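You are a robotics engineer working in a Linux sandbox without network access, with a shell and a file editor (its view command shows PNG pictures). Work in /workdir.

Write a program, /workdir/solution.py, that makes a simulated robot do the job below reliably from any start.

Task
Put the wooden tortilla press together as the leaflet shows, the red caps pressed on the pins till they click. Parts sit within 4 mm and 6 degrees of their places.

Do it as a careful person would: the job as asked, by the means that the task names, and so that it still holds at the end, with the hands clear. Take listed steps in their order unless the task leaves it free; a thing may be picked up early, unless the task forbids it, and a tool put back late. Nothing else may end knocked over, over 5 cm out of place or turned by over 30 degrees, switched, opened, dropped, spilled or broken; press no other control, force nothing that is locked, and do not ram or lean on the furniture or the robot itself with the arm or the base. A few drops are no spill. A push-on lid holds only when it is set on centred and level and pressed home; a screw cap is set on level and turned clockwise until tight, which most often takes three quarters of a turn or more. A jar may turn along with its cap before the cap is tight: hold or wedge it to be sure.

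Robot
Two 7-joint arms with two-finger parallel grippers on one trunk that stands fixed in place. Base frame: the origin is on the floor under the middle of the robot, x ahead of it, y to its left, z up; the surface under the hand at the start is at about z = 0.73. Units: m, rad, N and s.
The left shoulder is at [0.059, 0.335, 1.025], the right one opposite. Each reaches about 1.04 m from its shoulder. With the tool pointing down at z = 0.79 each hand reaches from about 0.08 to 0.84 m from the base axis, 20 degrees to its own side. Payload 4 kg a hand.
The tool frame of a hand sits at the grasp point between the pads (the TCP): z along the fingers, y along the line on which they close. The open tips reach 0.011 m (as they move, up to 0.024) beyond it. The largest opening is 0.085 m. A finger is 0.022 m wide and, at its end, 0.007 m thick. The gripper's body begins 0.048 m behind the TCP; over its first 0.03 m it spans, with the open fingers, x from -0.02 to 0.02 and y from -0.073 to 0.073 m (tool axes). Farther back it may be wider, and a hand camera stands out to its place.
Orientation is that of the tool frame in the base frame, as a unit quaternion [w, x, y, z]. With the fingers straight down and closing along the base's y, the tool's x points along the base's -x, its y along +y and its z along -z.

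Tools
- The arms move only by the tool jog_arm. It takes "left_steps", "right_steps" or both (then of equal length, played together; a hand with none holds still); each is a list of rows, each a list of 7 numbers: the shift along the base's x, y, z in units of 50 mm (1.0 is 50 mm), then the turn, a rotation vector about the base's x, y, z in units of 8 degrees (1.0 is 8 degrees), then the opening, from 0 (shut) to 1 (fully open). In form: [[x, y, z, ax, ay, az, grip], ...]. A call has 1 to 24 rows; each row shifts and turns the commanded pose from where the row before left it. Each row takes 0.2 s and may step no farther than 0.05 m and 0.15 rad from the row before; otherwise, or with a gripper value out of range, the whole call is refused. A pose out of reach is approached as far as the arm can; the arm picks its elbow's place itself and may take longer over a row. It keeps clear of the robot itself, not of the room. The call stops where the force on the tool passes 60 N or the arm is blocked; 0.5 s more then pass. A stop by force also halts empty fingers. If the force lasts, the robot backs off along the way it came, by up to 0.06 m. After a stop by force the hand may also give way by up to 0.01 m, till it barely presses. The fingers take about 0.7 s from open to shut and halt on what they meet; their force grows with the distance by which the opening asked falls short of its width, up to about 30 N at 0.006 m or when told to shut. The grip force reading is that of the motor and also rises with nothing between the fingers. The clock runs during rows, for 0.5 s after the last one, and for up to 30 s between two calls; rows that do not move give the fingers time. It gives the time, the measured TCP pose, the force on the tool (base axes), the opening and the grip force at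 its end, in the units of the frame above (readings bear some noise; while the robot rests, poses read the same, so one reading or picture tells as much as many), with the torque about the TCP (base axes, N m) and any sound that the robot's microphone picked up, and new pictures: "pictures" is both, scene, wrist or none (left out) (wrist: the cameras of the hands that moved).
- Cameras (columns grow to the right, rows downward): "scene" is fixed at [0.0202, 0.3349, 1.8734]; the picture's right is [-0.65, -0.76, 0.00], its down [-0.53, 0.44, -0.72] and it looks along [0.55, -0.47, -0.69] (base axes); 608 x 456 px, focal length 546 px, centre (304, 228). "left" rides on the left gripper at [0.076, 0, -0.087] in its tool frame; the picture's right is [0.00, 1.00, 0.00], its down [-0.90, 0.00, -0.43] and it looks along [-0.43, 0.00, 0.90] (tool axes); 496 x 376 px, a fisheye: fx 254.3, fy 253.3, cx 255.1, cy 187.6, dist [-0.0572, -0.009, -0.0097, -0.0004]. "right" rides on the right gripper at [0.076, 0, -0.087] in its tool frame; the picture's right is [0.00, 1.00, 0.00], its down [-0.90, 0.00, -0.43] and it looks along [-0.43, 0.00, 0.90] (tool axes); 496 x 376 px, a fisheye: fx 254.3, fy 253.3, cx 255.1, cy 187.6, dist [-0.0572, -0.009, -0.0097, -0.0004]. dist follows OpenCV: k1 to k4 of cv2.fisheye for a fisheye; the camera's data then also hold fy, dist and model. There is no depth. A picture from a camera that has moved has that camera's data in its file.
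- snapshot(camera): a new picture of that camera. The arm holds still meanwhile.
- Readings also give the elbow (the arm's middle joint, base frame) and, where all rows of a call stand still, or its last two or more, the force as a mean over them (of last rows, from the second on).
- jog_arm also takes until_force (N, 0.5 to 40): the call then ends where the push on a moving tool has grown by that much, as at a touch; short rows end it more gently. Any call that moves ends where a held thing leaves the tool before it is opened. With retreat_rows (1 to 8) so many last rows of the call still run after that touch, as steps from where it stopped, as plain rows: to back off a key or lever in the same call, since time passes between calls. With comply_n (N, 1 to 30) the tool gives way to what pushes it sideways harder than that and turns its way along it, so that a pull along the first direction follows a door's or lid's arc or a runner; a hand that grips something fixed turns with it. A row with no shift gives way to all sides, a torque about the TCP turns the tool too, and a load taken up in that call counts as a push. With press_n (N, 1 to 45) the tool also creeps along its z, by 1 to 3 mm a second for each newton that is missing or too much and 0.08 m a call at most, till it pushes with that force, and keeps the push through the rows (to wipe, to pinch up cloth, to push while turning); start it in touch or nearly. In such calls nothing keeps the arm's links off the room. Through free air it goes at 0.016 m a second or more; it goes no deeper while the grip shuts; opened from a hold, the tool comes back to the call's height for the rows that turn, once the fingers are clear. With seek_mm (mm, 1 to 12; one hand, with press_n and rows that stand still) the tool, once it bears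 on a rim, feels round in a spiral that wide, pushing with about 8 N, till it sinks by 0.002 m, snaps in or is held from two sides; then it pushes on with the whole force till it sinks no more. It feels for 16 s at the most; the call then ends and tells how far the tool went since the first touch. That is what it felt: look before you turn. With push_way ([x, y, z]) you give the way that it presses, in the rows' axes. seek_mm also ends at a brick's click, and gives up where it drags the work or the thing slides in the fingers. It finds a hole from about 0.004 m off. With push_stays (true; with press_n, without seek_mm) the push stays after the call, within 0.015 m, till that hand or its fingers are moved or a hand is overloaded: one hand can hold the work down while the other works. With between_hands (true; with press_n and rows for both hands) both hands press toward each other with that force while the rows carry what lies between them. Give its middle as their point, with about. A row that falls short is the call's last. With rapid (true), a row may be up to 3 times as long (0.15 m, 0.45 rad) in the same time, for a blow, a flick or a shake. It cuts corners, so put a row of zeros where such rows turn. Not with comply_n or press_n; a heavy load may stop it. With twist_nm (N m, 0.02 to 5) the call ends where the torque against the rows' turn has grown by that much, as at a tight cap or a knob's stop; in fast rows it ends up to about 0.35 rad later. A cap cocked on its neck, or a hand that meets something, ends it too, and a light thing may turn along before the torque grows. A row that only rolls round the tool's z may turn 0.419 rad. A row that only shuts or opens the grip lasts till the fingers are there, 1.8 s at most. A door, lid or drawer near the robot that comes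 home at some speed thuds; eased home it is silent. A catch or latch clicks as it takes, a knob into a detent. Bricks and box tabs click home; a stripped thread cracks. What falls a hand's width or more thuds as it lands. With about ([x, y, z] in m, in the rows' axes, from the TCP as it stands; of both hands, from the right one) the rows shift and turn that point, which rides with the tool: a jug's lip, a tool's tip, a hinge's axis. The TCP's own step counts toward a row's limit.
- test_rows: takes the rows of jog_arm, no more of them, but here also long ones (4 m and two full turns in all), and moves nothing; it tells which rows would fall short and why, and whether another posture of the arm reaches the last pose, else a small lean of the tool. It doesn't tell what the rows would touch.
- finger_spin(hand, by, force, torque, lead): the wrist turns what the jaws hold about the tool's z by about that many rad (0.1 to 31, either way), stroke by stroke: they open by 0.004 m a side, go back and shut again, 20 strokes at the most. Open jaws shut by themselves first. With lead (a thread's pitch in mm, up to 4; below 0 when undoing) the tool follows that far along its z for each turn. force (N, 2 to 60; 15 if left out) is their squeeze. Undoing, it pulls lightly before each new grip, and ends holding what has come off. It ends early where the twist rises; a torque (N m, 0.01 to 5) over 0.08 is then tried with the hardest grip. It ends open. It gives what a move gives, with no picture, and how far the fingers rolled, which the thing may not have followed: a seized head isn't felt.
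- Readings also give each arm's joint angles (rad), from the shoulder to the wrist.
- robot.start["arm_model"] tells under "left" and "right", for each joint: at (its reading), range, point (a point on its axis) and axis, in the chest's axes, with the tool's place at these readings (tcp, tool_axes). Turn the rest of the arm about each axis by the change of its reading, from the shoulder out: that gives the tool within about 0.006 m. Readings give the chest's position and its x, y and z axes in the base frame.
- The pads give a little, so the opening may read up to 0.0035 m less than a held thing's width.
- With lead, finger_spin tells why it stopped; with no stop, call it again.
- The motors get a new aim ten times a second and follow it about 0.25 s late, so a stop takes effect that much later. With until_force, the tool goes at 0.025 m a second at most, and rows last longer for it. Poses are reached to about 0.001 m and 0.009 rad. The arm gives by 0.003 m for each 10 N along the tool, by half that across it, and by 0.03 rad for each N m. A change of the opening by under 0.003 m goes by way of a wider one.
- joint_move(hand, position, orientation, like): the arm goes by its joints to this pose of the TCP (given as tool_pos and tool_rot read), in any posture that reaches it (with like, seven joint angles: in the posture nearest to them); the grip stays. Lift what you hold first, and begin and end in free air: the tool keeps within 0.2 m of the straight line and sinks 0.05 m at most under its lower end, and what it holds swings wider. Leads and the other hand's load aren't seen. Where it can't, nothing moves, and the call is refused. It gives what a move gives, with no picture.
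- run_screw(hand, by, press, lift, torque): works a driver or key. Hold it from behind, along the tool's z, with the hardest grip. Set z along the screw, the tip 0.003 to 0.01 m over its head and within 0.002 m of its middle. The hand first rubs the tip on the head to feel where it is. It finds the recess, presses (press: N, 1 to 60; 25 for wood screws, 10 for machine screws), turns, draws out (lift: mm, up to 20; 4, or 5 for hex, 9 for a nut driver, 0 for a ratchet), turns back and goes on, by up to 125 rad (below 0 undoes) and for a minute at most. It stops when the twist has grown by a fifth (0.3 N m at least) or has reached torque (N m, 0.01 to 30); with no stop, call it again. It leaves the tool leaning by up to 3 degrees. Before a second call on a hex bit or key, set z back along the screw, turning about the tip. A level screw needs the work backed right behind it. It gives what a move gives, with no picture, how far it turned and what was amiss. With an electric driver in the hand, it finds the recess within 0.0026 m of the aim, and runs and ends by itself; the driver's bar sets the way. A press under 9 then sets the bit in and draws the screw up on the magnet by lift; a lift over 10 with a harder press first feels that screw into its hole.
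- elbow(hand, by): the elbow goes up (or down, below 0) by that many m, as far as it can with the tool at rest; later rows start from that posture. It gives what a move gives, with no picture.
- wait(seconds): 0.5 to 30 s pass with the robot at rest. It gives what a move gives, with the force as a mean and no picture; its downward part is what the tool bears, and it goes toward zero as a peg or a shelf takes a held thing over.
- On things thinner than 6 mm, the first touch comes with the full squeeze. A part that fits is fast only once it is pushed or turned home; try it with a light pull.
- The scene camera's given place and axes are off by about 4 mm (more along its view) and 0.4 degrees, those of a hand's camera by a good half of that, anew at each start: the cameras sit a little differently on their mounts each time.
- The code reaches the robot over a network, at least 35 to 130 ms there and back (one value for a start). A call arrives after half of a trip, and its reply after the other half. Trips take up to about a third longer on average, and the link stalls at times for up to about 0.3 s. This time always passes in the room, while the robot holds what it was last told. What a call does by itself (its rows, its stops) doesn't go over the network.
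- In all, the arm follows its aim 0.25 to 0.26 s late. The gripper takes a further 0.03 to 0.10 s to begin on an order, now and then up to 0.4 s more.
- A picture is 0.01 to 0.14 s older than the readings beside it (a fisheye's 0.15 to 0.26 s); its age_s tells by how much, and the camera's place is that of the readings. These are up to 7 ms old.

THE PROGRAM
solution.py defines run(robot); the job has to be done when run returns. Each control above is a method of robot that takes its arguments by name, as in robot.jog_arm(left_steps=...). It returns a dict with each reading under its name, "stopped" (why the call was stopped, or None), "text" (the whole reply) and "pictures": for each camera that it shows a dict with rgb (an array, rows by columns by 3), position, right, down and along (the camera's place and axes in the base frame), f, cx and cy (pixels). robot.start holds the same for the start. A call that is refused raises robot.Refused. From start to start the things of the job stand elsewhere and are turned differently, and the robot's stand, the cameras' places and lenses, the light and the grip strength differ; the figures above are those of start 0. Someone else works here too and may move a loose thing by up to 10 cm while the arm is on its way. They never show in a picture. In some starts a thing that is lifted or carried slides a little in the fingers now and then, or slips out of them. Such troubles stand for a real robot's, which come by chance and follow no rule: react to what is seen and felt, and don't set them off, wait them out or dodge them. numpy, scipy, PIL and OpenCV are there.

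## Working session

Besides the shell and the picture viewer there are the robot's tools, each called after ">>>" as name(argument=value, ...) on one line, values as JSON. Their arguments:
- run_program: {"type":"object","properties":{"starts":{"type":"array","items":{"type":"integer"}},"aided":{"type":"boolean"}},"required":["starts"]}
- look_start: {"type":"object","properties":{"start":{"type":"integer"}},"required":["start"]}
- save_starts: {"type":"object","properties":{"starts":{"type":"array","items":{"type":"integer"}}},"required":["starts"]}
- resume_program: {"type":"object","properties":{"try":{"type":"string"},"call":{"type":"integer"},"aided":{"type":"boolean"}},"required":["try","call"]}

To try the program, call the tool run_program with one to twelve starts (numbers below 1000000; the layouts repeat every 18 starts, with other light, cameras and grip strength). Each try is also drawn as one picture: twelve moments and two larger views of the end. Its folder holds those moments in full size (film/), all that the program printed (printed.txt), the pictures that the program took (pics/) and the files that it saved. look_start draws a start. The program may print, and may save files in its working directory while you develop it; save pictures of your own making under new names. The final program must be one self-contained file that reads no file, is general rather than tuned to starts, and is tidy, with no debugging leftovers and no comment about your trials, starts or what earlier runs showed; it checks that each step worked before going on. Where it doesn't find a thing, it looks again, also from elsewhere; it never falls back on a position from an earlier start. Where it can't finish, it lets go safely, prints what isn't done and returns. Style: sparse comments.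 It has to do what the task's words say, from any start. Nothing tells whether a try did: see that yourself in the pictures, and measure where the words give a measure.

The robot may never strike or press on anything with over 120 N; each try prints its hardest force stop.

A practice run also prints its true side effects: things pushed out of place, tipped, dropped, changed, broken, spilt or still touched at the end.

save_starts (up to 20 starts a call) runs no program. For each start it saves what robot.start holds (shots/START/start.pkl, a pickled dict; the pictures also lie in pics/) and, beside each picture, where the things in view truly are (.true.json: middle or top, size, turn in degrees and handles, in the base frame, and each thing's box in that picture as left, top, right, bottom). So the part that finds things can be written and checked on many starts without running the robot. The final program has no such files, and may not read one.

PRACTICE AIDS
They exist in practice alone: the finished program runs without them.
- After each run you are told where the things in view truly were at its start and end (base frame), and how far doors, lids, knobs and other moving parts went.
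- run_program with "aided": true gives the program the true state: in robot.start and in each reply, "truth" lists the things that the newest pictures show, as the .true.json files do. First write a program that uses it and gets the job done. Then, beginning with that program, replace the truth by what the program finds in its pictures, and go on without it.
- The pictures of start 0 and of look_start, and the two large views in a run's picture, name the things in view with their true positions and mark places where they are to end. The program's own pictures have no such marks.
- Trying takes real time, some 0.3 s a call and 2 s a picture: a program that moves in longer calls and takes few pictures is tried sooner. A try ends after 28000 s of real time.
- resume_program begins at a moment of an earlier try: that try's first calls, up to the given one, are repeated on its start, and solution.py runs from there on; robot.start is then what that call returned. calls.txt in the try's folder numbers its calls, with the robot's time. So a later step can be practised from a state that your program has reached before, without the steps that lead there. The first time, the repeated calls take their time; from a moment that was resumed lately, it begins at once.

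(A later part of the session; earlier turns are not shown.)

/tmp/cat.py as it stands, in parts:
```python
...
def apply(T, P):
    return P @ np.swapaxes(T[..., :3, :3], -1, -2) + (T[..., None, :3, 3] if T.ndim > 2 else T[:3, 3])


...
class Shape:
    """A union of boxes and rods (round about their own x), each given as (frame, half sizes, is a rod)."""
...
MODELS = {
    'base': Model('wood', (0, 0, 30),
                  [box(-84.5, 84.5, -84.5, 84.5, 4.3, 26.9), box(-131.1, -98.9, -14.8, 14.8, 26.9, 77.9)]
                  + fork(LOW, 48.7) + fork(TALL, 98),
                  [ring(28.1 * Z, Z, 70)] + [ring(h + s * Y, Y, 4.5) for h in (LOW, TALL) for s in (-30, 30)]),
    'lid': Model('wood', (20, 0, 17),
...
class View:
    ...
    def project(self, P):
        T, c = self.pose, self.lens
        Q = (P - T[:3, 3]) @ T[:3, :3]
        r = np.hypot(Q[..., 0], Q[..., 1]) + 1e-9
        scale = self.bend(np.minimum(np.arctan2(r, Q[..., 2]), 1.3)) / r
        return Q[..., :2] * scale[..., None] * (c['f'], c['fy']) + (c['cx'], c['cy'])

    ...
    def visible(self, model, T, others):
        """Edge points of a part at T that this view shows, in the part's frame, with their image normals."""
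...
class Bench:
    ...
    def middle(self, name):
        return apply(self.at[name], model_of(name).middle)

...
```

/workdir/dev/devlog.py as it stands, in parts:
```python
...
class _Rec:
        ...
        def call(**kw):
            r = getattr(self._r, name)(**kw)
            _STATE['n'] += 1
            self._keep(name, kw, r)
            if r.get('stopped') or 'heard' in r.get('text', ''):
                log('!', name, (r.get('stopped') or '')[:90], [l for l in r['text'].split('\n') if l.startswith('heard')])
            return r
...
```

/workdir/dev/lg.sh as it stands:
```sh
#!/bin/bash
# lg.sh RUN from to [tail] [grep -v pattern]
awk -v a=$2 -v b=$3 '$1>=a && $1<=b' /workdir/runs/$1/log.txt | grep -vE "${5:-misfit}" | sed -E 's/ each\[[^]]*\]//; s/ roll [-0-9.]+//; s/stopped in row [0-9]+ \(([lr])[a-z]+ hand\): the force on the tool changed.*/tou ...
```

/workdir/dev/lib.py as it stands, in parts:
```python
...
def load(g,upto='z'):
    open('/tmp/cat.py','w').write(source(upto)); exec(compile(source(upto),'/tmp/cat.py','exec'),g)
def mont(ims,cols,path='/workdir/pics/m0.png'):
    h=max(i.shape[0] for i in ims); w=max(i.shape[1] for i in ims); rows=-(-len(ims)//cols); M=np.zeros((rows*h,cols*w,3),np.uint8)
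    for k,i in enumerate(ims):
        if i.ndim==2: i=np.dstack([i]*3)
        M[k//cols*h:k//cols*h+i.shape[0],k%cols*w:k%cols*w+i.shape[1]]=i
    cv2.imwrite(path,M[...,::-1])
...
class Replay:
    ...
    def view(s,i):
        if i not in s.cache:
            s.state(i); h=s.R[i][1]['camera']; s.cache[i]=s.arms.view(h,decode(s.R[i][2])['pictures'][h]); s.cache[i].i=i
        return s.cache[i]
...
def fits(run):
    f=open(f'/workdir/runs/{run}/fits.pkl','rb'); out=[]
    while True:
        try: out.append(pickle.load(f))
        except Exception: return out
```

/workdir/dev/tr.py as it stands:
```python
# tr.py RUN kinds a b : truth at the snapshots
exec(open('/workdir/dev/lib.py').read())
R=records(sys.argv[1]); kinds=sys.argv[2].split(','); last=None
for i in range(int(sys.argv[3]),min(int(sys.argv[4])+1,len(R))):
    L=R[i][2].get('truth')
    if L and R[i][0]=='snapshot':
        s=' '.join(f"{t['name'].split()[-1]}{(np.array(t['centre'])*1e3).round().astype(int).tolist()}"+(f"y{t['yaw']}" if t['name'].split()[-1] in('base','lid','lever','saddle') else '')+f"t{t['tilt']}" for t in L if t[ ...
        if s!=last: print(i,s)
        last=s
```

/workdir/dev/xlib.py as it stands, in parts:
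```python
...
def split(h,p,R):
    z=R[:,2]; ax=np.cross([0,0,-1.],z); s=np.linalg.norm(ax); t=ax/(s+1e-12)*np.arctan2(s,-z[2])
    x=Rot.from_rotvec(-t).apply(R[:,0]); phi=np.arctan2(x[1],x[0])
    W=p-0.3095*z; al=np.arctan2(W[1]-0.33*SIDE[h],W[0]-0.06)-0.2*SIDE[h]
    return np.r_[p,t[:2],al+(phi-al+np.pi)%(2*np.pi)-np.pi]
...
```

```bash
cd /workdir; dev/lg.sh 018_start123 100 120 16 "zzz| fit base" | cut -c1-140; python dev/tr.py 018_start123 pin 100 120; cat > dev/v4.py <<'E'
# v4.py RUN call...: both views of a measure with the hold drawn
exec(open('/workdir/dev/lib.py').read()); load(globals(),'f')
ims=[]
for a in sys.argv[1:]:
    run,c=a.split(':'); Rp=Replay(globals(),run)
    tag,i,name,st,side=[f for f in fits(run) if f[0]=='MEASURE' and f[1]==int(c)][0]; k=name.split()[0]
    for v in (Rp.view(i-1),Rp.view(i)):
        T=st['at'][name]; uv=v.project(apply(T,MODELS[k].middle[None]+(15,0,0)))[0]; x,y=np.clip(uv-(90,70),0,(496-180,376-140)).astype(int)
        im=cv2.resize(v.lens['rgb'],None,fx=2,fy=2,interpolation=cv2.INTER_CUBIC); raw=im.copy()
        P,n=v.visible(MODELS[k],T,Shape())
        for u in v.project(apply(T,P)): im[int(np.clip((u[1]+.5)*2,0,751)),int(np.clip((u[0]+.5)*2,0,991))]=(0,255,0)
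        ims+=[raw[2*y:2*y+280,2*x:2*x+360],im[2*y:2*y+280,2*x:2*x+360]]
mont(ims,4)
E
python dev/v4.py 018_start123:104 018_start9:93
```

```text
107 278s misfit pin 1 [-71.3, 0.5, -0.4] [-0.1, 0.0, 0.2]
107 278s misfit pin 1 [-71.3, 0.5, -0.4] [-0.1, 0.0, 0.2]
107 278s misfit pin 1 [-71.3, 0.5, -0.4] [-0.1, 0.0, 0.2]
110 280s misfit pin 1 [-63.7, -0.1, -0.9] [-0.1, 0.0, 0.3]
110 280s misfit pin 1 [-63.7, -0.1, -0.9] [-0.1, 0.0, 0.3]
110 280s misfit pin 1 [-63.7, -0.1, -0.9] [-0.1, 0.0, 0.3]
110 280s misfit pin 1 [-63.7, -0.1, -0.9] [-0.1, 0.0, 0.3]
113 283s misfit pin 1 [-44.9, 0.3, -0.5] [-0.1, 0.0, 0.2]
113 283s misfit pin 1 [-44.9, 0.3, -0.5] [-0.1, 0.0, 0.2]
113 283s misfit pin 1 [-44.9, 0.3, -0.5] [-0.1, 0.0, 0.2]
113 283s misfit pin 1 [-44.9, 0.3, -0.5] [-0.1, 0.0, 0.2]
119 292s fit pin 1 n176 e0.58 w0.50 c0.73 (780.4,145.1,785.1) yaw -89.5 pitch 0.5 ERR(0.4,-0.9,-1.9)
119 292s misfit pin 1 [-15.5, 1.8, -1.0] [0.0, -0.5, 1.1]
119 292s DONE pin 1 (780.4,145.1,785.1) yaw -89.5 pitch 0.5 ERR(0.4,-0.9,-1.9)
119 292s STEP cap 1
119 292s misfit cap 1 [239.2, -160.9, -27.3] [-0.1, -170.9, 45.7]
103 pin[781,221,788]t90 pin[686,-135,762]t90
109 pin[780,195,787]t90 pin[686,-135,762]t90
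112 pin[780,176,787]t90 pin[686,-135,762]t90
118 pin[780,146,787]t88 pin[686,-135,762]t90
```

View /workdir/pics/m0.png

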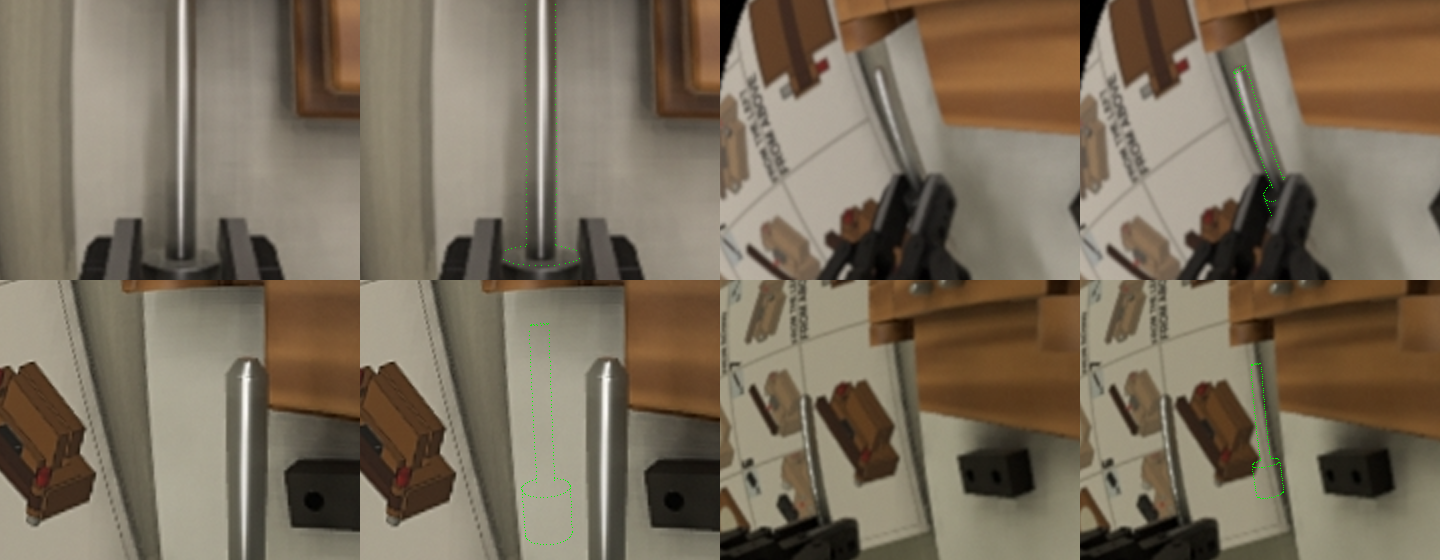

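```bash
cd /workdir; ls; ls dev; wc -l src/*; cat dev/build.sh; cat src/a_geo.py src/b_see.py
```

```text
dev
pics
runs
shots
solution.py
src
start0
build.sh
c1.pkl
c1.py
c2.py
c2fix.pkl
c2free.pkl
c3.py
c4.py
c5.pkl
c5.py
c6.py
c7.py
calfit.py
cam.py
devlog.py
dry.py
dry2.py
e1.py
e2.py
e3.py
e4.py
e5.py
e6.py
e7.py
e8.py
ecommon.py
ed.py
el.py
lg.sh
lib.py
m1.py
m2.py
m3.py
m4.py
mk.sh
mont.py
old
orth.py
p1.py
p2.py
p3.py
q1.py
q2.py
r1.py
r2.py
r3.py
r4.py
r5.py
r6.py
r7.py
r8.py
r9.py
resume.py
s1.py
sheet.py
sum.sh
t1.py
t2.py
t3.py
t4.py
tr.py
v1.py
v2.py
v3.py
v4.py
wi.py
x_seek.py
x_wig.py
xlib.py
  250 src/a_geo.py
  336 src/b_see.py
  184 src/c_arm.py
  367 src/d_job.py
  183 src/e_run.py
  373 src/f_run.py
 1693 total
#!/bin/bash
# build.sh dev|final
cd /workdir/src
if [ "$1" = final ]; then cat ?_*.py | grep -v '#D$' > ../solution.py; else cat ?_*.py ../dev/devlog.py > ../solution.py; fi
python -m py_compile ../solution.py && wc -l ../solution.py; rm -rf ../__pycache__
"""Assembles the tortilla press. Lengths are in mm, poses are 4x4 matrices in the robot's base frame."""
import itertools
from collections import namedtuple
from contextlib import suppress
from functools import lru_cache

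import cv2
import numpy as np
from numpy.linalg import inv, norm
from scipy.linalg import eigvalsh
from scipy.spatial.transform import Rotation

X, Y, Z = np.eye(3)
SIDE = {'left': 1, 'right': -1}
OTHER = {'left': 'right', 'right': 'left'}
rng = np.random.default_rng(0)


class Trouble(Exception):
    pass


class NoWay(Trouble):
    pass


# ---------------------------------------------------------------- geometry

def frame(p=(0, 0, 0), R=np.eye(3)):
    T = np.eye(4)
    T[:3, :3], T[:3, 3] = R, p
    return T


def shift(*p):
    return frame(p if len(p) == 3 else p[0])


def turn(axis, degrees):
    return frame(R=Rotation.from_rotvec(np.radians(degrees) * axis).as_matrix())


def apply(T, P):
    return P @ np.swapaxes(T[..., :3, :3], -1, -2) + (T[..., None, :3, 3] if T.ndim > 2 else T[:3, 3])


def unit(v):
    return v / (norm(v, axis=-1, keepdims=True) + 1e-12)


def twist(v):
    """Pose from a shift and a rotation vector in degrees; also for stacks."""
    T = np.tile(np.eye(4), v.shape[:-1] + (1, 1))
    T[..., :3, :3], T[..., :3, 3] = Rotation.from_rotvec(np.radians(v[..., 3:])).as_matrix(), v[..., :3]
    return T


def untwist(T):
    return np.r_[T[:3, 3], np.degrees(Rotation.from_matrix(T[:3, :3]).as_rotvec())]


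def angle(a, b):
    return np.degrees(np.arccos(np.clip((unit(a) * unit(b)).sum(-1), -1, 1)))


class Shape:
    """A union of boxes and rods (round about their own x), each given as (frame, half sizes, is a rod)."""

    def __init__(self, solids=()):
        self.solids = list(solids)
        self.frames = np.array([s[0] for s in self.solids]).reshape(-1, 4, 4)
        self.half = np.array([s[1] for s in self.solids]).reshape(-1, 3)
        self.round = np.array([s[2] for s in self.solids], bool)

    def at(self, T):
        return Shape(zip(T @ self.frames, self.half, self.round))

    def __add__(self, other):
        return Shape(self.solids + other.solids)

    def local(self, P):
        R = self.frames[:, :3, :3]
        flat = P @ R.transpose(1, 0, 2).reshape(3, -1)
        return flat.reshape(len(P), len(R), 3) - np.einsum('bi,bij->bj', self.frames[:, :3, 3], R)

    def distances(self, P):
        L = self.local(P)
        q = np.abs(L) - self.half
        q[:, self.round, 1] = norm(L[:, self.round, 1:], axis=2) - self.half[self.round, 1]
        q[:, self.round, 2] = -1e3
        return norm(np.maximum(q, 0), axis=2) + np.minimum(q.max(2), 0)

    def hides(self, P, eye):
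        start = self.local(P)
        way = unit(self.local(eye[None]) - start) + 1e-9
        half = np.maximum(self.half - 0.25, 0)
        a, b = (-half - start) / way, (half - start) / way
        near, far = np.minimum(a, b).max(2), np.maximum(a, b).min(2)
        s, w = start[..., 1:], way[..., 1:]
        ww, sw = (w * w).sum(2), (s * w).sum(2)
        root = np.sqrt(np.maximum(sw * sw - ww * ((s * s).sum(2) - half[:, 1] ** 2), 0))
        near = np.where(self.round, np.maximum(near, (-sw - root) / ww), near)
        far = np.where(self.round, np.minimum(far, (-sw + root) / ww), far)
        return ((far > np.maximum(near, 0.8)) & (near < norm(P - eye, axis=1)[:, None])).any(1)

    def skins(self, step):
        out = []
        for T, half, is_rod in self.solids:
            xs, ys, zs = (np.linspace(-h, h, int(2 * h / step) + 2) for h in half)
            if is_rod:
                a = np.linspace(0, 2 * np.pi, 4 * int(1.6 * half[1] / step + 3), endpoint=False)
                P = np.array([(x, half[1] * np.cos(b), half[1] * np.sin(b)) for x in xs for b in a])
            else:
                P = np.array(list(itertools.product(xs, ys, zs)))
                P = P[(np.abs(P) > half - 1e-6).any(1)]
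            out.append(apply(T, P))
        return out


def box(x0, x1, y0, y1, z0, z1):
    lo, hi = np.array([x0, y0, z0]), np.array([x1, y1, z1])
    return shift((lo + hi) / 2), np.abs(hi - lo) / 2, False


def rod(a, b, radius):
    a, b = np.array(a, float), np.array(b, float)
    x = unit(b - a)
    y = unit(np.cross(np.eye(3)[np.argmin(np.abs(x))], x))
    return frame((a + b) / 2, np.c_[x, y, np.cross(x, y)]), np.array([norm(b - a) / 2, radius, radius]), True


def ring(centre, axis, radius):
    return rod(centre, centre + 0.01 * axis, radius)


class Model:
    """What a part looks like: its solids, the rings drawn on them (holes), its colour and its middle."""

    def __init__(self, colour, middle, solids, rings=()):
        self.colour, self.middle, self.shape = colour, np.array(middle, float), Shape(solids)
        self.finish = 'matt' if colour == 'steel' else 'plain'
        self.skin = np.concatenate(self.shape.skins(9))
        self.step = np.clip(norm(np.ptp(self.skin, axis=0)) / 60, 1.5, 4)
        rows = []
        for i, (T, half, is_rod) in enumerate(solids + list(rings)):
            P, along = self.rims(half) if is_rod else self.ridges(half)
            P = apply(T, P)
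            keep = self.bare(P, i) if i < len(solids) else np.ones(len(P), bool)
            rows.append(np.c_[P, along @ T[:3, :3].T][keep])
        self.creases = np.concatenate(rows)
        P = rng.uniform(self.skin.min(0), self.skin.max(0), (20000, 3))
        P = P[self.shape.distances(P).min(1) < -1]
        for T, half, _ in rings:
            if half[1] > 20:
                P = P[norm(P[:, :2] - T[:2, 3], axis=1) > half[1] + 10]
        chosen, gap = [], norm(P - self.middle, axis=1)
        for _ in range(60):
            chosen.append(P[gap.argmax()])
            gap = np.minimum(gap, norm(P - chosen[-1], axis=1))
        self.filling = np.array(chosen)

    def bare(self, P, i):
        return (np.delete(self.shape.distances(P), i, 1) > 0.4).all(1)

    def spread(self, half):
        n = int((2 * half - 3) / self.step)
        return (np.arange(n) - (n - 1) / 2) * self.step

    def ridges(self, half):
        rows = [(np.roll((t, u * half[k - 2], v * half[k - 1]), k), np.eye(3)[k])
                for k in range(3) for u in (-1, 1) for v in (-1, 1) for t in self.spread(half[k])]
        return (np.array(a) for a in zip(*rows))

    def rims(self, half):
        a = np.linspace(0, 2 * np.pi, int(6.3 * half[1] / self.step) + 4, endpoint=False)
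        ends = (-half[0], half[0]) if half[0] > 0.1 else (0,)
        rows = [((x, half[1] * np.cos(b), half[1] * np.sin(b)), (0, -np.sin(b), np.cos(b))) for x in ends for b in a]
        return (np.array(a) for a in zip(*rows))

    def edges(self, T, eye):
        """Points and directions, in the part's frame, of the edges that show from the eye."""
        eye, rows = apply(inv(T), eye), [self.creases]
        for i, (F, half, is_rod) in enumerate(self.shape.solids):
            e = (eye - F[:3, 3]) @ F[:3, :3]
            if is_rod and norm(e[1:]) > half[1]:
                for a in np.arctan2(e[2], e[1]) + np.array([-1, 1]) * np.arccos(half[1] / norm(e[1:])):
                    P = apply(F, np.outer(self.spread(half[0]), X) + half[1] * (np.cos(a) * Y + np.sin(a) * Z))
                    rows.append(np.c_[P, np.tile(F[:3, 0], (len(P), 1))][self.bare(P, i)])
        rows = np.concatenate(rows)
        return rows[~self.shape.hides(rows[:, :3], eye)]


# Base: x toward the low fork, y toward the pins' heads. Lid and lever lie along their x; pin and cap
# have their origin at the head's inner face and at the mouth, with x toward the tip and the closed end.
LOW, TALL = np.array([115, 0, 45.3]), np.array([-115, 0, 94.3])


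def fork(hinge, back):
    x, _, z = hinge
    solids = [box(np.sign(x) * 132.9, np.sign(x) * 139.4, -29.7, 29.7, 26.9, back),
              box(np.sign(x) * 84.5, np.sign(x) * 139.4, -29.7, 29.7, 4.3, 26.9)]
    for s in (-1, 1):
        solids += [rod((x, s * 14.8, z), (x, s * 30, z), 16.4), box(x - 16.1, x + 16.1, s * 14.8, s * 30, 26.9, z - 9)]
    return solids


MODELS = {
    'base': Model('wood', (0, 0, 30),
                  [box(-84.5, 84.5, -84.5, 84.5, 4.3, 26.9), box(-131.1, -98.9, -14.8, 14.8, 26.9, 77.9)]
                  + fork(LOW, 48.7) + fork(TALL, 98),
                  [ring(28.1 * Z, Z, 70)] + [ring(h + s * Y, Y, 4.5) for h in (LOW, TALL) for s in (-30, 30)]),
    'lid': Model('wood', (20, 0, 17),
                 [box(-77.5, 77.5, -77.5, 77.5, 0, 18.5), box(-59.5, 77.5, -13.7, 13.7, 18.5, 33.1),
                  box(77.5, 108.6, -13.7, 13.7, 2.8, 33.1), rod((114.7, -13.7, 17.1), (114.7, 13.7, 17.1), 16.5),
                  rod((0, 0, 33.1), (0, 0, 43), 4), rod((30, 0, 33.1), (30, 0, 43), 4)],
                 [ring(np.array([114.7, s, 17.1]), Y, 4.5) for s in (-13.7, 13.7)]),
    'lever': Model('dark', (115, 0, 0),
                   [rod((0, -13.8, 0), (0, 13.8, 0), 16.4), box(10, 164.2, -13.8, 13.8, -10.8, 10.8),
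                    box(164.2, 249, -13.4, 13.4, -7.6, 7.6)],
                   [ring(s * Y, Y, 4.5) for s in (-13.8, 13.8)]),
    'saddle': Model('black', (0, 0, 0), [box(-27.8, 27.8, -13.7, 13.7, -9.9, 9.9)],
                    [ring(np.array([x, 0, z]), Z, 4.6) for x in (-15, 15) for z in (-9.9, 9.9)]),
    'pin': Model('steel', (15, 0, 0), [rod(-23.7 * X, -0.3 * X, 10.8), rod(-0.3 * X, 73 * X, 3.9)]),
    'cap': Model('red', (12, 0, 0), [rod(0.3 * X, 23.7 * X, 10.8)], [ring(0.3 * X, X, 4.2)]),
}
CAMERA = frame((75.7, 0, -87), np.array([[0, -0.9019, -0.432], [1, 0, 0], [0, -0.432, 0.9019]]))
TIP = 24


@lru_cache(None)
def gripper(width):
    """The fingers (first six solids) and their links at an opening in whole mm, in the tool frame."""
    y, ahead = width / 2, np.sqrt(57.1 ** 2 - (width / 2 - 4.9) ** 2) - 43.5
    knuckle = np.arctan2(43.5 + ahead, y - 4.9) - 0.97
    elbow = np.array([30.6 + 31.7 * np.cos(knuckle), -83.5 + 31.7 * np.sin(knuckle)])
    solids = []
    for s in (-1, 1):
        solids += [box(-11, 11, s * y, s * (y + 7), ahead - 26.5, ahead + 11),
                   box(-7.5, 7.5, s * (y + 7), s * (y + 15), ahead - 30, ahead - 4),
                   box(-13, 13, s * (y + 3), s * (y + 28), ahead - 44, ahead - 28)]
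    for s in (-1, 1):
        for a, b, depth in ((elbow, (y + 25.7, ahead - 40), 14), ((12.7, -77), (y + 7.8, ahead - 34), 20),
                            ((30.6, -83.5), elbow, 14)):
            a, b = np.r_[0, s * a[0], a[1]], np.r_[0, s * b[0], b[1]]
            z = unit(b - a)
            solids.append((frame((a + b) / 2, np.c_[X, np.cross(z, X), z]),
                           np.array([depth, 7.5, norm(b - a) / 2 + 6]), False))
    return Shape(solids + [box(-30, 30, -40, 40, -100, -63)])


# ---------------------------------------------------------------- seeing

def ramp(v, zero, one):
    return np.clip((v - zero) / (one - zero), 0, 1)


class View:
    """A hand camera's picture with its colour and edge maps. mounts[hand] is the camera in the tool frame."""

    def __init__(self, picture, hand, tool, mounts, fingers):
        self.lens, self.hand, self.tool, self.mounts, self.fingers = picture, hand, tool, mounts, fingers
        rgb = cv2.GaussianBlur(picture['rgb'].astype(np.float32), (0, 0), 0.6) + 2
        light = rgb.mean(2)
        grey = (np.ptp(rgb, axis=2) < 0.25 * light) & (light > 60)
        grey[0, 0] = True
        rgb /= np.median(rgb[grey & (light >= np.percentile(light[grey], 70))], 0)
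        r, g, b = rgb.transpose(2, 0, 1)
        self.features = {'plain': 200 * np.dstack([rgb.mean(2), 1.5 * (r - g), g - b])}
        self.features['matt'] = matt = self.features['plain'].copy()
        matt[..., 0] = cv2.morphologyEx(matt[..., 0], cv2.MORPH_OPEN, cv2.getStructuringElement(cv2.MORPH_ELLIPSE, (5, 5)))
        self.colours = self.classify(np.log(rgb.mean(2)), np.log(r / g), np.log(g / b))
        rows, cols = np.indices(light.shape)
        self.inside = np.hypot(cols - picture['cx'], rows - picture['cy']) < 0.93 * picture['f']
        self.inside[:4] = self.inside[-4:] = self.inside[:, :4] = self.inside[:, -4:] = False
        self.open = self.inside & ~self.outline(fingers, 3)
        self.edge_gaps = {finish: self.chamfer(f) for finish, f in self.features.items()}

    @staticmethod
    def classify(light, red, yellow):
        brown = ramp(red, 0.10, 0.18) * ramp(red, 0.65, 0.52)
        pale = ramp(yellow - 0.85 * red, -0.06, 0.03)
        grey = ramp(red, 0.18, 0.10)
        level = np.clip(255 + 100 * (light - 0.3), 0, 255).astype(np.uint8)
        relief = cv2.GaussianBlur(np.abs(level - cv2.medianBlur(level, 41).astype(np.float32)), (0, 0), 1)
        return {'wood': brown * pale, 'dark': brown * (1 - pale) * ramp(light, -0.6, -0.8),
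                'black': grey * ramp(light, -0.85, -1.1), 'red': ramp(red, 0.5, 0.65),
                'steel': grey * ramp(light, -1.2, -0.9) * ramp(relief, 3, 12)}

    @staticmethod
    def chamfer(features):
        """Distance to the nearest edge, for eight directions of the edge's normal."""
        gx, gy = (cv2.Sobel(features, cv2.CV_32F, *d) for d in ((1, 0), (0, 1)))
        xx, yy, xy = (gx * gx).sum(2), (gy * gy).sum(2), (gx * gy).sum(2)
        way, size = 0.5 * np.arctan2(2 * xy, xx - yy), np.sqrt(xx + yy)
        edge = cv2.Canny((size * np.cos(way)).astype(np.int16), (size * np.sin(way)).astype(np.int16),
                         20, 36, L2gradient=True) > 0
        return np.stack([cv2.distanceTransform(
            (~(edge & (np.cos(2 * (way - k * np.pi / 8)) > 0.72))).astype(np.uint8), cv2.DIST_L2, 3) for k in range(8)])

    @property
    def pose(self):
        return self.tool @ self.mounts[self.hand]

    @property
    def eye(self):
        return self.pose[:3, 3]

    def bend(self, theta):
        return theta * np.polyval(np.r_[self.lens['dist'][::-1], 1], theta * theta)

    def project(self, P):
        T, c = self.pose, self.lens
        Q = (P - T[:3, 3]) @ T[:3, :3]
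        r = np.hypot(Q[..., 0], Q[..., 1]) + 1e-9
        scale = self.bend(np.minimum(np.arctan2(r, Q[..., 2]), 1.3)) / r
        return Q[..., :2] * scale[..., None] * (c['f'], c['fy']) + (c['cx'], c['cy'])

    def rays(self, uv):
        c = self.lens
        q = (uv - (c['cx'], c['cy'])) / (c['f'], c['fy'])
        table = np.linspace(0, 1.3, 200)
        theta = np.interp(norm(q, axis=1), self.bend(table), table)
        return np.c_[unit(q) * np.sin(theta)[:, None], np.cos(theta)] @ self.pose[:3, :3].T

    def pixels(self, uv):
        rows, cols = self.inside.shape
        return (np.clip(uv[..., 1] + 0.5, 0, rows - 1).astype(int), np.clip(uv[..., 0] + 0.5, 0, cols - 1).astype(int))

    def outline(self, shape, grow):
        mask = np.zeros(self.inside.shape, np.uint8)
        for P in shape.skins(20):
            P = P[unit(P - self.eye) @ self.pose[:3, 2] > 0.25]
            if len(P):
                cv2.fillConvexPoly(mask, cv2.convexHull(self.project(P).round().astype(np.int32)), 1)
        return cv2.dilate(mask, np.ones((2 * grow + 1,) * 2, np.uint8)) > 0

    def evidence(self, colour, known):
        """For each pixel, how much it speaks for (+) or against (-) a further thing of that colour."""
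        mine = self.colours[colour]
        cover = np.max([m for c, m in self.colours.items() if c != 'steel'], 0)
        gain = np.ones_like(mine)
        for model, T in known:
            if model.colour == colour or {model.colour, colour} == {'wood', 'dark'}:
                gain[self.outline(model.shape.at(T), 2)] = 0.25 if model.colour == colour else 0.7
        return (mine * gain - (1 - mine) * (1 - 0.7 * cover)) * self.open

    def glints(self, T, others):
        """For the places in view along a pin's shaft, whether a bright line runs between darker flanks."""
        P = apply(T, np.outer(np.arange(6, 70, 4), X))
        P = P[self.open[self.pixels(self.project(P))] & ~others.hides(P, self.eye)]
        across = unit(np.cross(T[:3, 0], P - self.eye))
        cut = self.features['plain'][self.pixels(self.project(P + np.multiply.outer(np.linspace(-3.6, 3.6, 15), across)))][..., 0]
        flanks = np.maximum(np.minimum.accumulate(cut), np.minimum.accumulate(cut[::-1])[::-1])
        return ramp((cut / flanks).max(0), 1.05, 1.25)

    def visible(self, model, T, others):
        """Edge points of a part at T that this view shows, in the part's frame, with their image normals."""
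        rows = model.edges(T, self.eye)
        P, along = apply(T, rows[:, :3]), rows[:, 3:] @ T[:3, :3].T
        uv = self.project(P)
        d = self.project(P + 0.5 * along) - uv
        normal = unit(d)[:, ::-1] * (-1, 1)
        keep = self.inside[self.pixels(uv)] & (norm(d, axis=1) * norm(P - self.eye, axis=1) > 45)
        screen = self.fingers + others
        side = unit(np.cross(along, P - self.eye))
        for offset in (-1.2, 1.2):
            if keep.any():
                keep[keep] = ~screen.hides((P + offset * side + 2 * unit(self.eye - P))[keep], self.eye)
        return rows[keep, :3], normal[keep]

    @staticmethod
    def nearest_edges(features, uv, normal, reach):
        """Offset along each normal to the likeliest edge, and that edge's strength."""
        t = np.arange(-reach - 1, reach + 1.01, 0.5)
        q = (uv[:, None] + t[:, None] * normal[:, None]).astype(np.float32)
        v = cv2.remap(features, q[..., 0], q[..., 1], cv2.INTER_CUBIC)
        g, t = norm(v[:, 2:] - v[:, :-2], axis=2), t[1:-1]
        peak = (g[:, 1:-1] >= g[:, 2:]) & (g[:, 1:-1] > g[:, :-2])
        k = np.argmax(peak * np.sqrt(g[:, 1:-1]) * np.exp(-0.5 * (t[1:-1] / reach) ** 2), 1) + 1
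        i = np.arange(len(k))
        a, b, c = g[i, k - 1], g[i, k], g[i, k + 1]
        return t[k] + np.clip(0.25 * (a - c) / (a - 2 * b + c - 1e-6), -0.5, 0.5), b * peak[i, k - 1]

    def constraints(self, model, T, others, reach):
        """Edge points in the world, their misfits in px, the misfits' gradients and weights."""
        P, normal = self.visible(model, T, others)
        if not len(P):
            return P, np.zeros(0), P, np.zeros(0)
        P = apply(T, P)
        uv = self.project(P)
        offset, strength = self.nearest_edges(self.features[model.finish], uv, normal, reach)
        slope = np.stack([((self.project(P + 0.1 * e) - uv) * normal).sum(1) * 10 for e in np.eye(3)], 1)
        return P, offset, slope, ramp(strength, 2.5, 14)


def jacobian(P, slope, F):
    """Change of the misfits with a twist in the axes of F and about its origin."""
    return np.c_[slope @ F[:3, :3], np.radians(np.cross(P - F[:3, 3], slope) @ F[:3, :3])]


def robust_step(J, offset, weight, reach, sigma, drift):
    step = np.zeros(J.shape[1])
    for _ in range(6):
        w = weight / (1 + ((offset - J @ step) / max(0.4, reach / 4)) ** 2)
        step = np.linalg.solve(J.T * w @ J + np.diag(sigma ** -2.0), J.T @ (w * offset) - drift / sigma ** 2)
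    return step


class Fit:
    """A part's pose refined on the edges in some views. sigma says how far it may stray, in the given axes.
    Each view may also be off by a small shift of its own, mostly along its line of sight."""

    def __init__(self, model, T, views, others, sigma, axes=None):
        self.model, self.views, self.others, self.sigma = model, views, others, np.array(sigma, float)
        self.F = frame(apply(T, model.middle)) if axes is None else axes
        self.first, self.drift = T, np.zeros(6 + 3 * len(views))
        self.sights = [rod(v.eye, self.F[:3, 3], 0)[0][:3, :3] for v in views]
        doubts = np.outer([0.15 + 0.0025 * norm(v.eye - self.F[:3, 3]) for v in views], (4, 1, 1))
        self.sweep()
        for reach in (3, 2, 1.5):
            rows = []
            for k, v in enumerate(views):
                P, offset, slope, weight = v.constraints(model, self.shift(k) @ self.pose, others, reach)
                J = np.zeros((len(P), len(self.drift)))
                J[:, :6], J[:, 6 + 3 * k:9 + 3 * k] = jacobian(P, slope, self.F), slope @ self.sights[k]
                rows.append((J, offset, weight))
            self.drift += robust_step(*map(np.concatenate, zip(*rows)), reach, np.r_[sigma, doubts.ravel()], self.drift)
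        self.rate()

    @property
    def pose(self):
        return self.moved(self.drift[:6])

    def shift(self, k):
        return shift(self.sights[k] @ self.drift[6 + 3 * k:9 + 3 * k])

    def moved(self, v):
        return self.F @ twist(v) @ inv(self.F) @ self.first

    def sweep(self):
        """Random search that needs no point-to-edge pairing, so that grain and glints do not mislead it."""
        seen = []
        for v in self.views:
            P, normal = v.visible(self.model, self.first, self.others)
            pick = rng.permutation(len(P))[:140]
            seen.append((v, P[pick], np.round(np.arctan2(*normal[pick].T[::-1]) * 8 / np.pi).astype(int) % 8))
        spread, best = np.diag(self.sigma ** 2), np.zeros((1, 6))
        for blur in (4, 3, 2, 1.5, 1.2):
            tries = np.r_[best, best[rng.integers(len(best), size=250)] + rng.multivariate_normal(np.zeros(6), spread, 250)]
            poses = self.moved(tries)
            score = -0.3 * ((tries / self.sigma) ** 2).sum(1)
            for v, P, bins in seen:
                gaps = v.edge_gaps[self.model.finish][(bins, *v.pixels(v.project(apply(poses, P))))]
                score += np.exp(-0.5 * (gaps / blur) ** 2).sum(1)
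            best = tries[np.argsort(-score)[:12]]
            spread = 0.5 * np.cov(best.T) + 0.1 * spread
        self.drift[:6] = best[0]

    def rate(self):
        """The share of the edges in view that the pictures confirm: in all, in each view, and in the
        direction that is worst off; and the share of the part that shows its colour."""
        hits, ways, shades = [], [], []
        for k, v in enumerate(self.views):
            T = self.shift(k) @ self.pose
            _, offset, slope, weight = v.constraints(self.model, T, self.others, 1.5)
            hits.append(weight ** 0.5 * ramp(np.abs(offset), 1.3, 0.7))
            ways.append(unit(slope)[:, :2])
            P = apply(T, self.model.filling)
            at = v.pixels(v.project(P))
            shades.append(v.glints(T, self.others) if self.model.colour == 'steel' else
                          v.colours[self.model.colour][at][v.open[at] & ~self.others.hides(P, v.eye)])
        self.each = [h.sum() / (len(h) + 2) for h in hits]
        hits, ways, shades = map(np.concatenate, (hits, ways, shades))
        self.count, self.edges = len(hits), hits.sum() / (len(hits) + 5)
        self.worst = eigvalsh(ways.T * hits @ ways + 0.5 * np.eye(2), ways.T @ ways + np.eye(2))[0]
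        self.colour = (shades.sum() + 1) / (len(shades) + 2)
        if self.model.colour == 'steel':
            self.colour = 0.5 + 0.4 * self.colour  # from many sides a pin shows no glint at all
        self.score = self.edges + 0.4 * self.colour


def mouth_first(T, views):
    """A cap's pose, turned end for end if the views show its hole at the other end."""
    circle = 7.5 * np.array([(0, np.cos(a), np.sin(a)) for a in np.arange(8) * np.pi / 4])
    vote = 0
    for v in views:
        for x, sign in ((0.3, 1), (23.7, -1)):
            P = apply(T, np.r_[0.2 * circle, circle] + x * X)
            facing, at = -sign * T[:3, 0] @ unit(v.eye - P[0]), v.pixels(v.project(P))
            if facing > 0.3 and v.open[at].all():
                red = v.lens['rgb'][at][:, 0] + 3.0
                vote += sign * facing * (0.75 - min(np.median(red[:8]) / np.median(red[8:]), 1))
    return T if vote >= 0 else T @ shift(24 * X) @ turn(Z, 180)


# The ways a part can lie: its tilt, and the height of its origin over what it lies on.
LYING = {'base': [(np.eye(4), 0)], 'lid': [(np.eye(4), 0)], 'lever': [(np.eye(4), 20), (turn(Y, 1.5), 16)],
         'saddle': [(np.eye(4), 10)] * 3 + [(turn(X, 90), 14), (turn(Y, 90), 28)],
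         'pin': [(np.eye(4), 20), (turn(Y, 5.5), 10)],
         'cap': [(np.eye(4), 20), (np.eye(4), 11), (turn(Y, 90), 24), (turn(Y, -90), 0)]}


def distinct(model, poses, count, gap):
    marks = apply(poses, model.middle + np.outer((-1, 1), X) * np.ptp(model.skin[:, 0]) / 2)
    kept, alive = [], np.ones(len(poses), bool)
    while alive.any() and len(kept) < count:
        kept.append(alive.argmax())
        alive &= norm(marks - marks[kept[-1]], axis=2).max(1) > gap
    return poses[kept]


def probes(kind, bare):
    """Points that should show the part's colour (+) and points that should not (-)."""
    model = MODELS[kind]
    circle = np.array([(np.cos(a), np.sin(a), 0) for a in np.arange(12) * np.pi / 6])
    if kind == 'base':
        off = 45 * circle[:12 * bare] + 28 * Z
    else:
        size = np.ptp(model.skin, axis=0)
        off = (model.skin.min(0) + size / 2) + circle / np.abs(circle).max(1, keepdims=True) * (size / 2 + 20)
    return np.r_[model.filling, off], np.r_[np.ones(len(model.filling)), -np.ones(len(off))]


def guesses(kind, views, known, floor, within, rise, bare=True):
    """Poses at which a part would cover pixels of its colour in all views, the best first."""
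    model, (points, signs) = MODELS[kind], probes(kind, bare)
    maps = [cv2.GaussianBlur(v.evidence(model.colour, known), (0, 0), 1.3) for v in views]
    size = np.ptp(model.skin[:, 0])
    seeds = []
    for v, m in zip(views, maps):
        spots = np.argwhere(m > 0.2)
        if not len(spots):
            continue
        n = 60000 // len(views)
        way = v.rays(spots[rng.integers(len(spots), size=n), ::-1].astype(float))
        mode = rng.integers(len(LYING[kind]), size=n)
        tilts, heights = (np.array(a)[mode] for a in zip(*LYING[kind]))
        raised = rng.uniform(size=n) * (rng.uniform(size=n) < 0.6) * (rise > 0)
        spin, lean = np.zeros((2, n, 6))
        spin[:, 5], lean[:, 3:5] = rng.uniform(0, 360, n), rng.normal(0, 12, (n, 2)) * (raised > 0)[:, None]
        T = twist(lean) @ twist(spin) @ tilts
        anchor = np.einsum('nij,nj->ni', T[:, :3, :3], model.filling[rng.integers(len(model.filling), size=n)])
        far = (floor + heights + raised * rise + anchor[:, 2] - v.eye[2]) / np.minimum(way[:, 2], -0.05)
        T[:, :3, 3] = v.eye + way * far[:, None] - anchor
        seeds.append(T[within(apply(T, model.middle[None])[:, 0])][:20000 // len(views)])
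    if not sum(map(len, seeds)):
        return []

    def score(poses, every=1):
        P = apply(poses, points[::every]).astype(np.float32)
        return sum(m[v.pixels(v.project(P))] @ signs[::every] for v, m in zip(views, maps))

    poses = np.concatenate(seeds)
    poses = poses[np.argsort(-score(poses, 3))[:2000]]
    poses = distinct(model, poses[np.argsort(-score(poses))], 24, size / 4)
    step = np.r_[[size / 30 + 2] * 2, 4, 1.5, 1.5, 5] * ((1, 1, 1.5, 3, 3, 1) if rise else 1)
    for k in range(7):
        centres = twist(np.c_[apply(poses, model.middle[None])[:, 0], np.zeros((len(poses), 3))])[:, None]
        moves = rng.normal(size=(len(poses), 50, 6)) * step * 0.75 ** k
        moves[:, 0] = 0
        tries = centres @ twist(moves.reshape(-1, 6)).reshape(len(poses), 50, 4, 4) @ inv(centres) @ poses[:, None]
        scores = score(tries.reshape(-1, 4, 4)).reshape(len(poses), 50)
        poses, scores = tries[np.arange(len(poses)), scores.argmax(1)], scores.max(1)
    return distinct(model, poses[np.argsort(-scores)], 14 if kind == 'pin' or rise else 6, size / 8)


def calibrate(views, T, others, mounts, nominal):
    """Refines the base's pose together with how both cameras sit on their hands."""
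    model, hands = MODELS['base'], list(mounts)
    sigma = np.r_[[30] * 3, [10] * 3, ([2, 2, 3] + [0.3] * 3) * 2]
    for reach in (7, 5, 3, 2, 1.5, 1.5):
        F, rows = frame(apply(T, model.middle)), []
        for v in views:
            P, offset, slope, weight = v.constraints(model, T, others, reach)
            J = np.zeros((len(P), 18))
            k = 6 + 6 * hands.index(v.hand)
            J[:, :6], J[:, k:k + 6] = jacobian(P, slope, F), -jacobian(P, slope, v.pose)
            rows.append((J, offset, weight))
        drift = np.r_[np.zeros(6), np.concatenate([untwist(inv(nominal[h]) @ mounts[h]) for h in hands])]
        step = robust_step(*map(np.concatenate, zip(*rows)), reach, sigma, drift)
        T = F @ twist(step[:6]) @ inv(F) @ T
        for h, v in zip(hands, step[6:].reshape(2, 6)):
            mounts[h] = mounts[h] @ twist(v)
    return T
```

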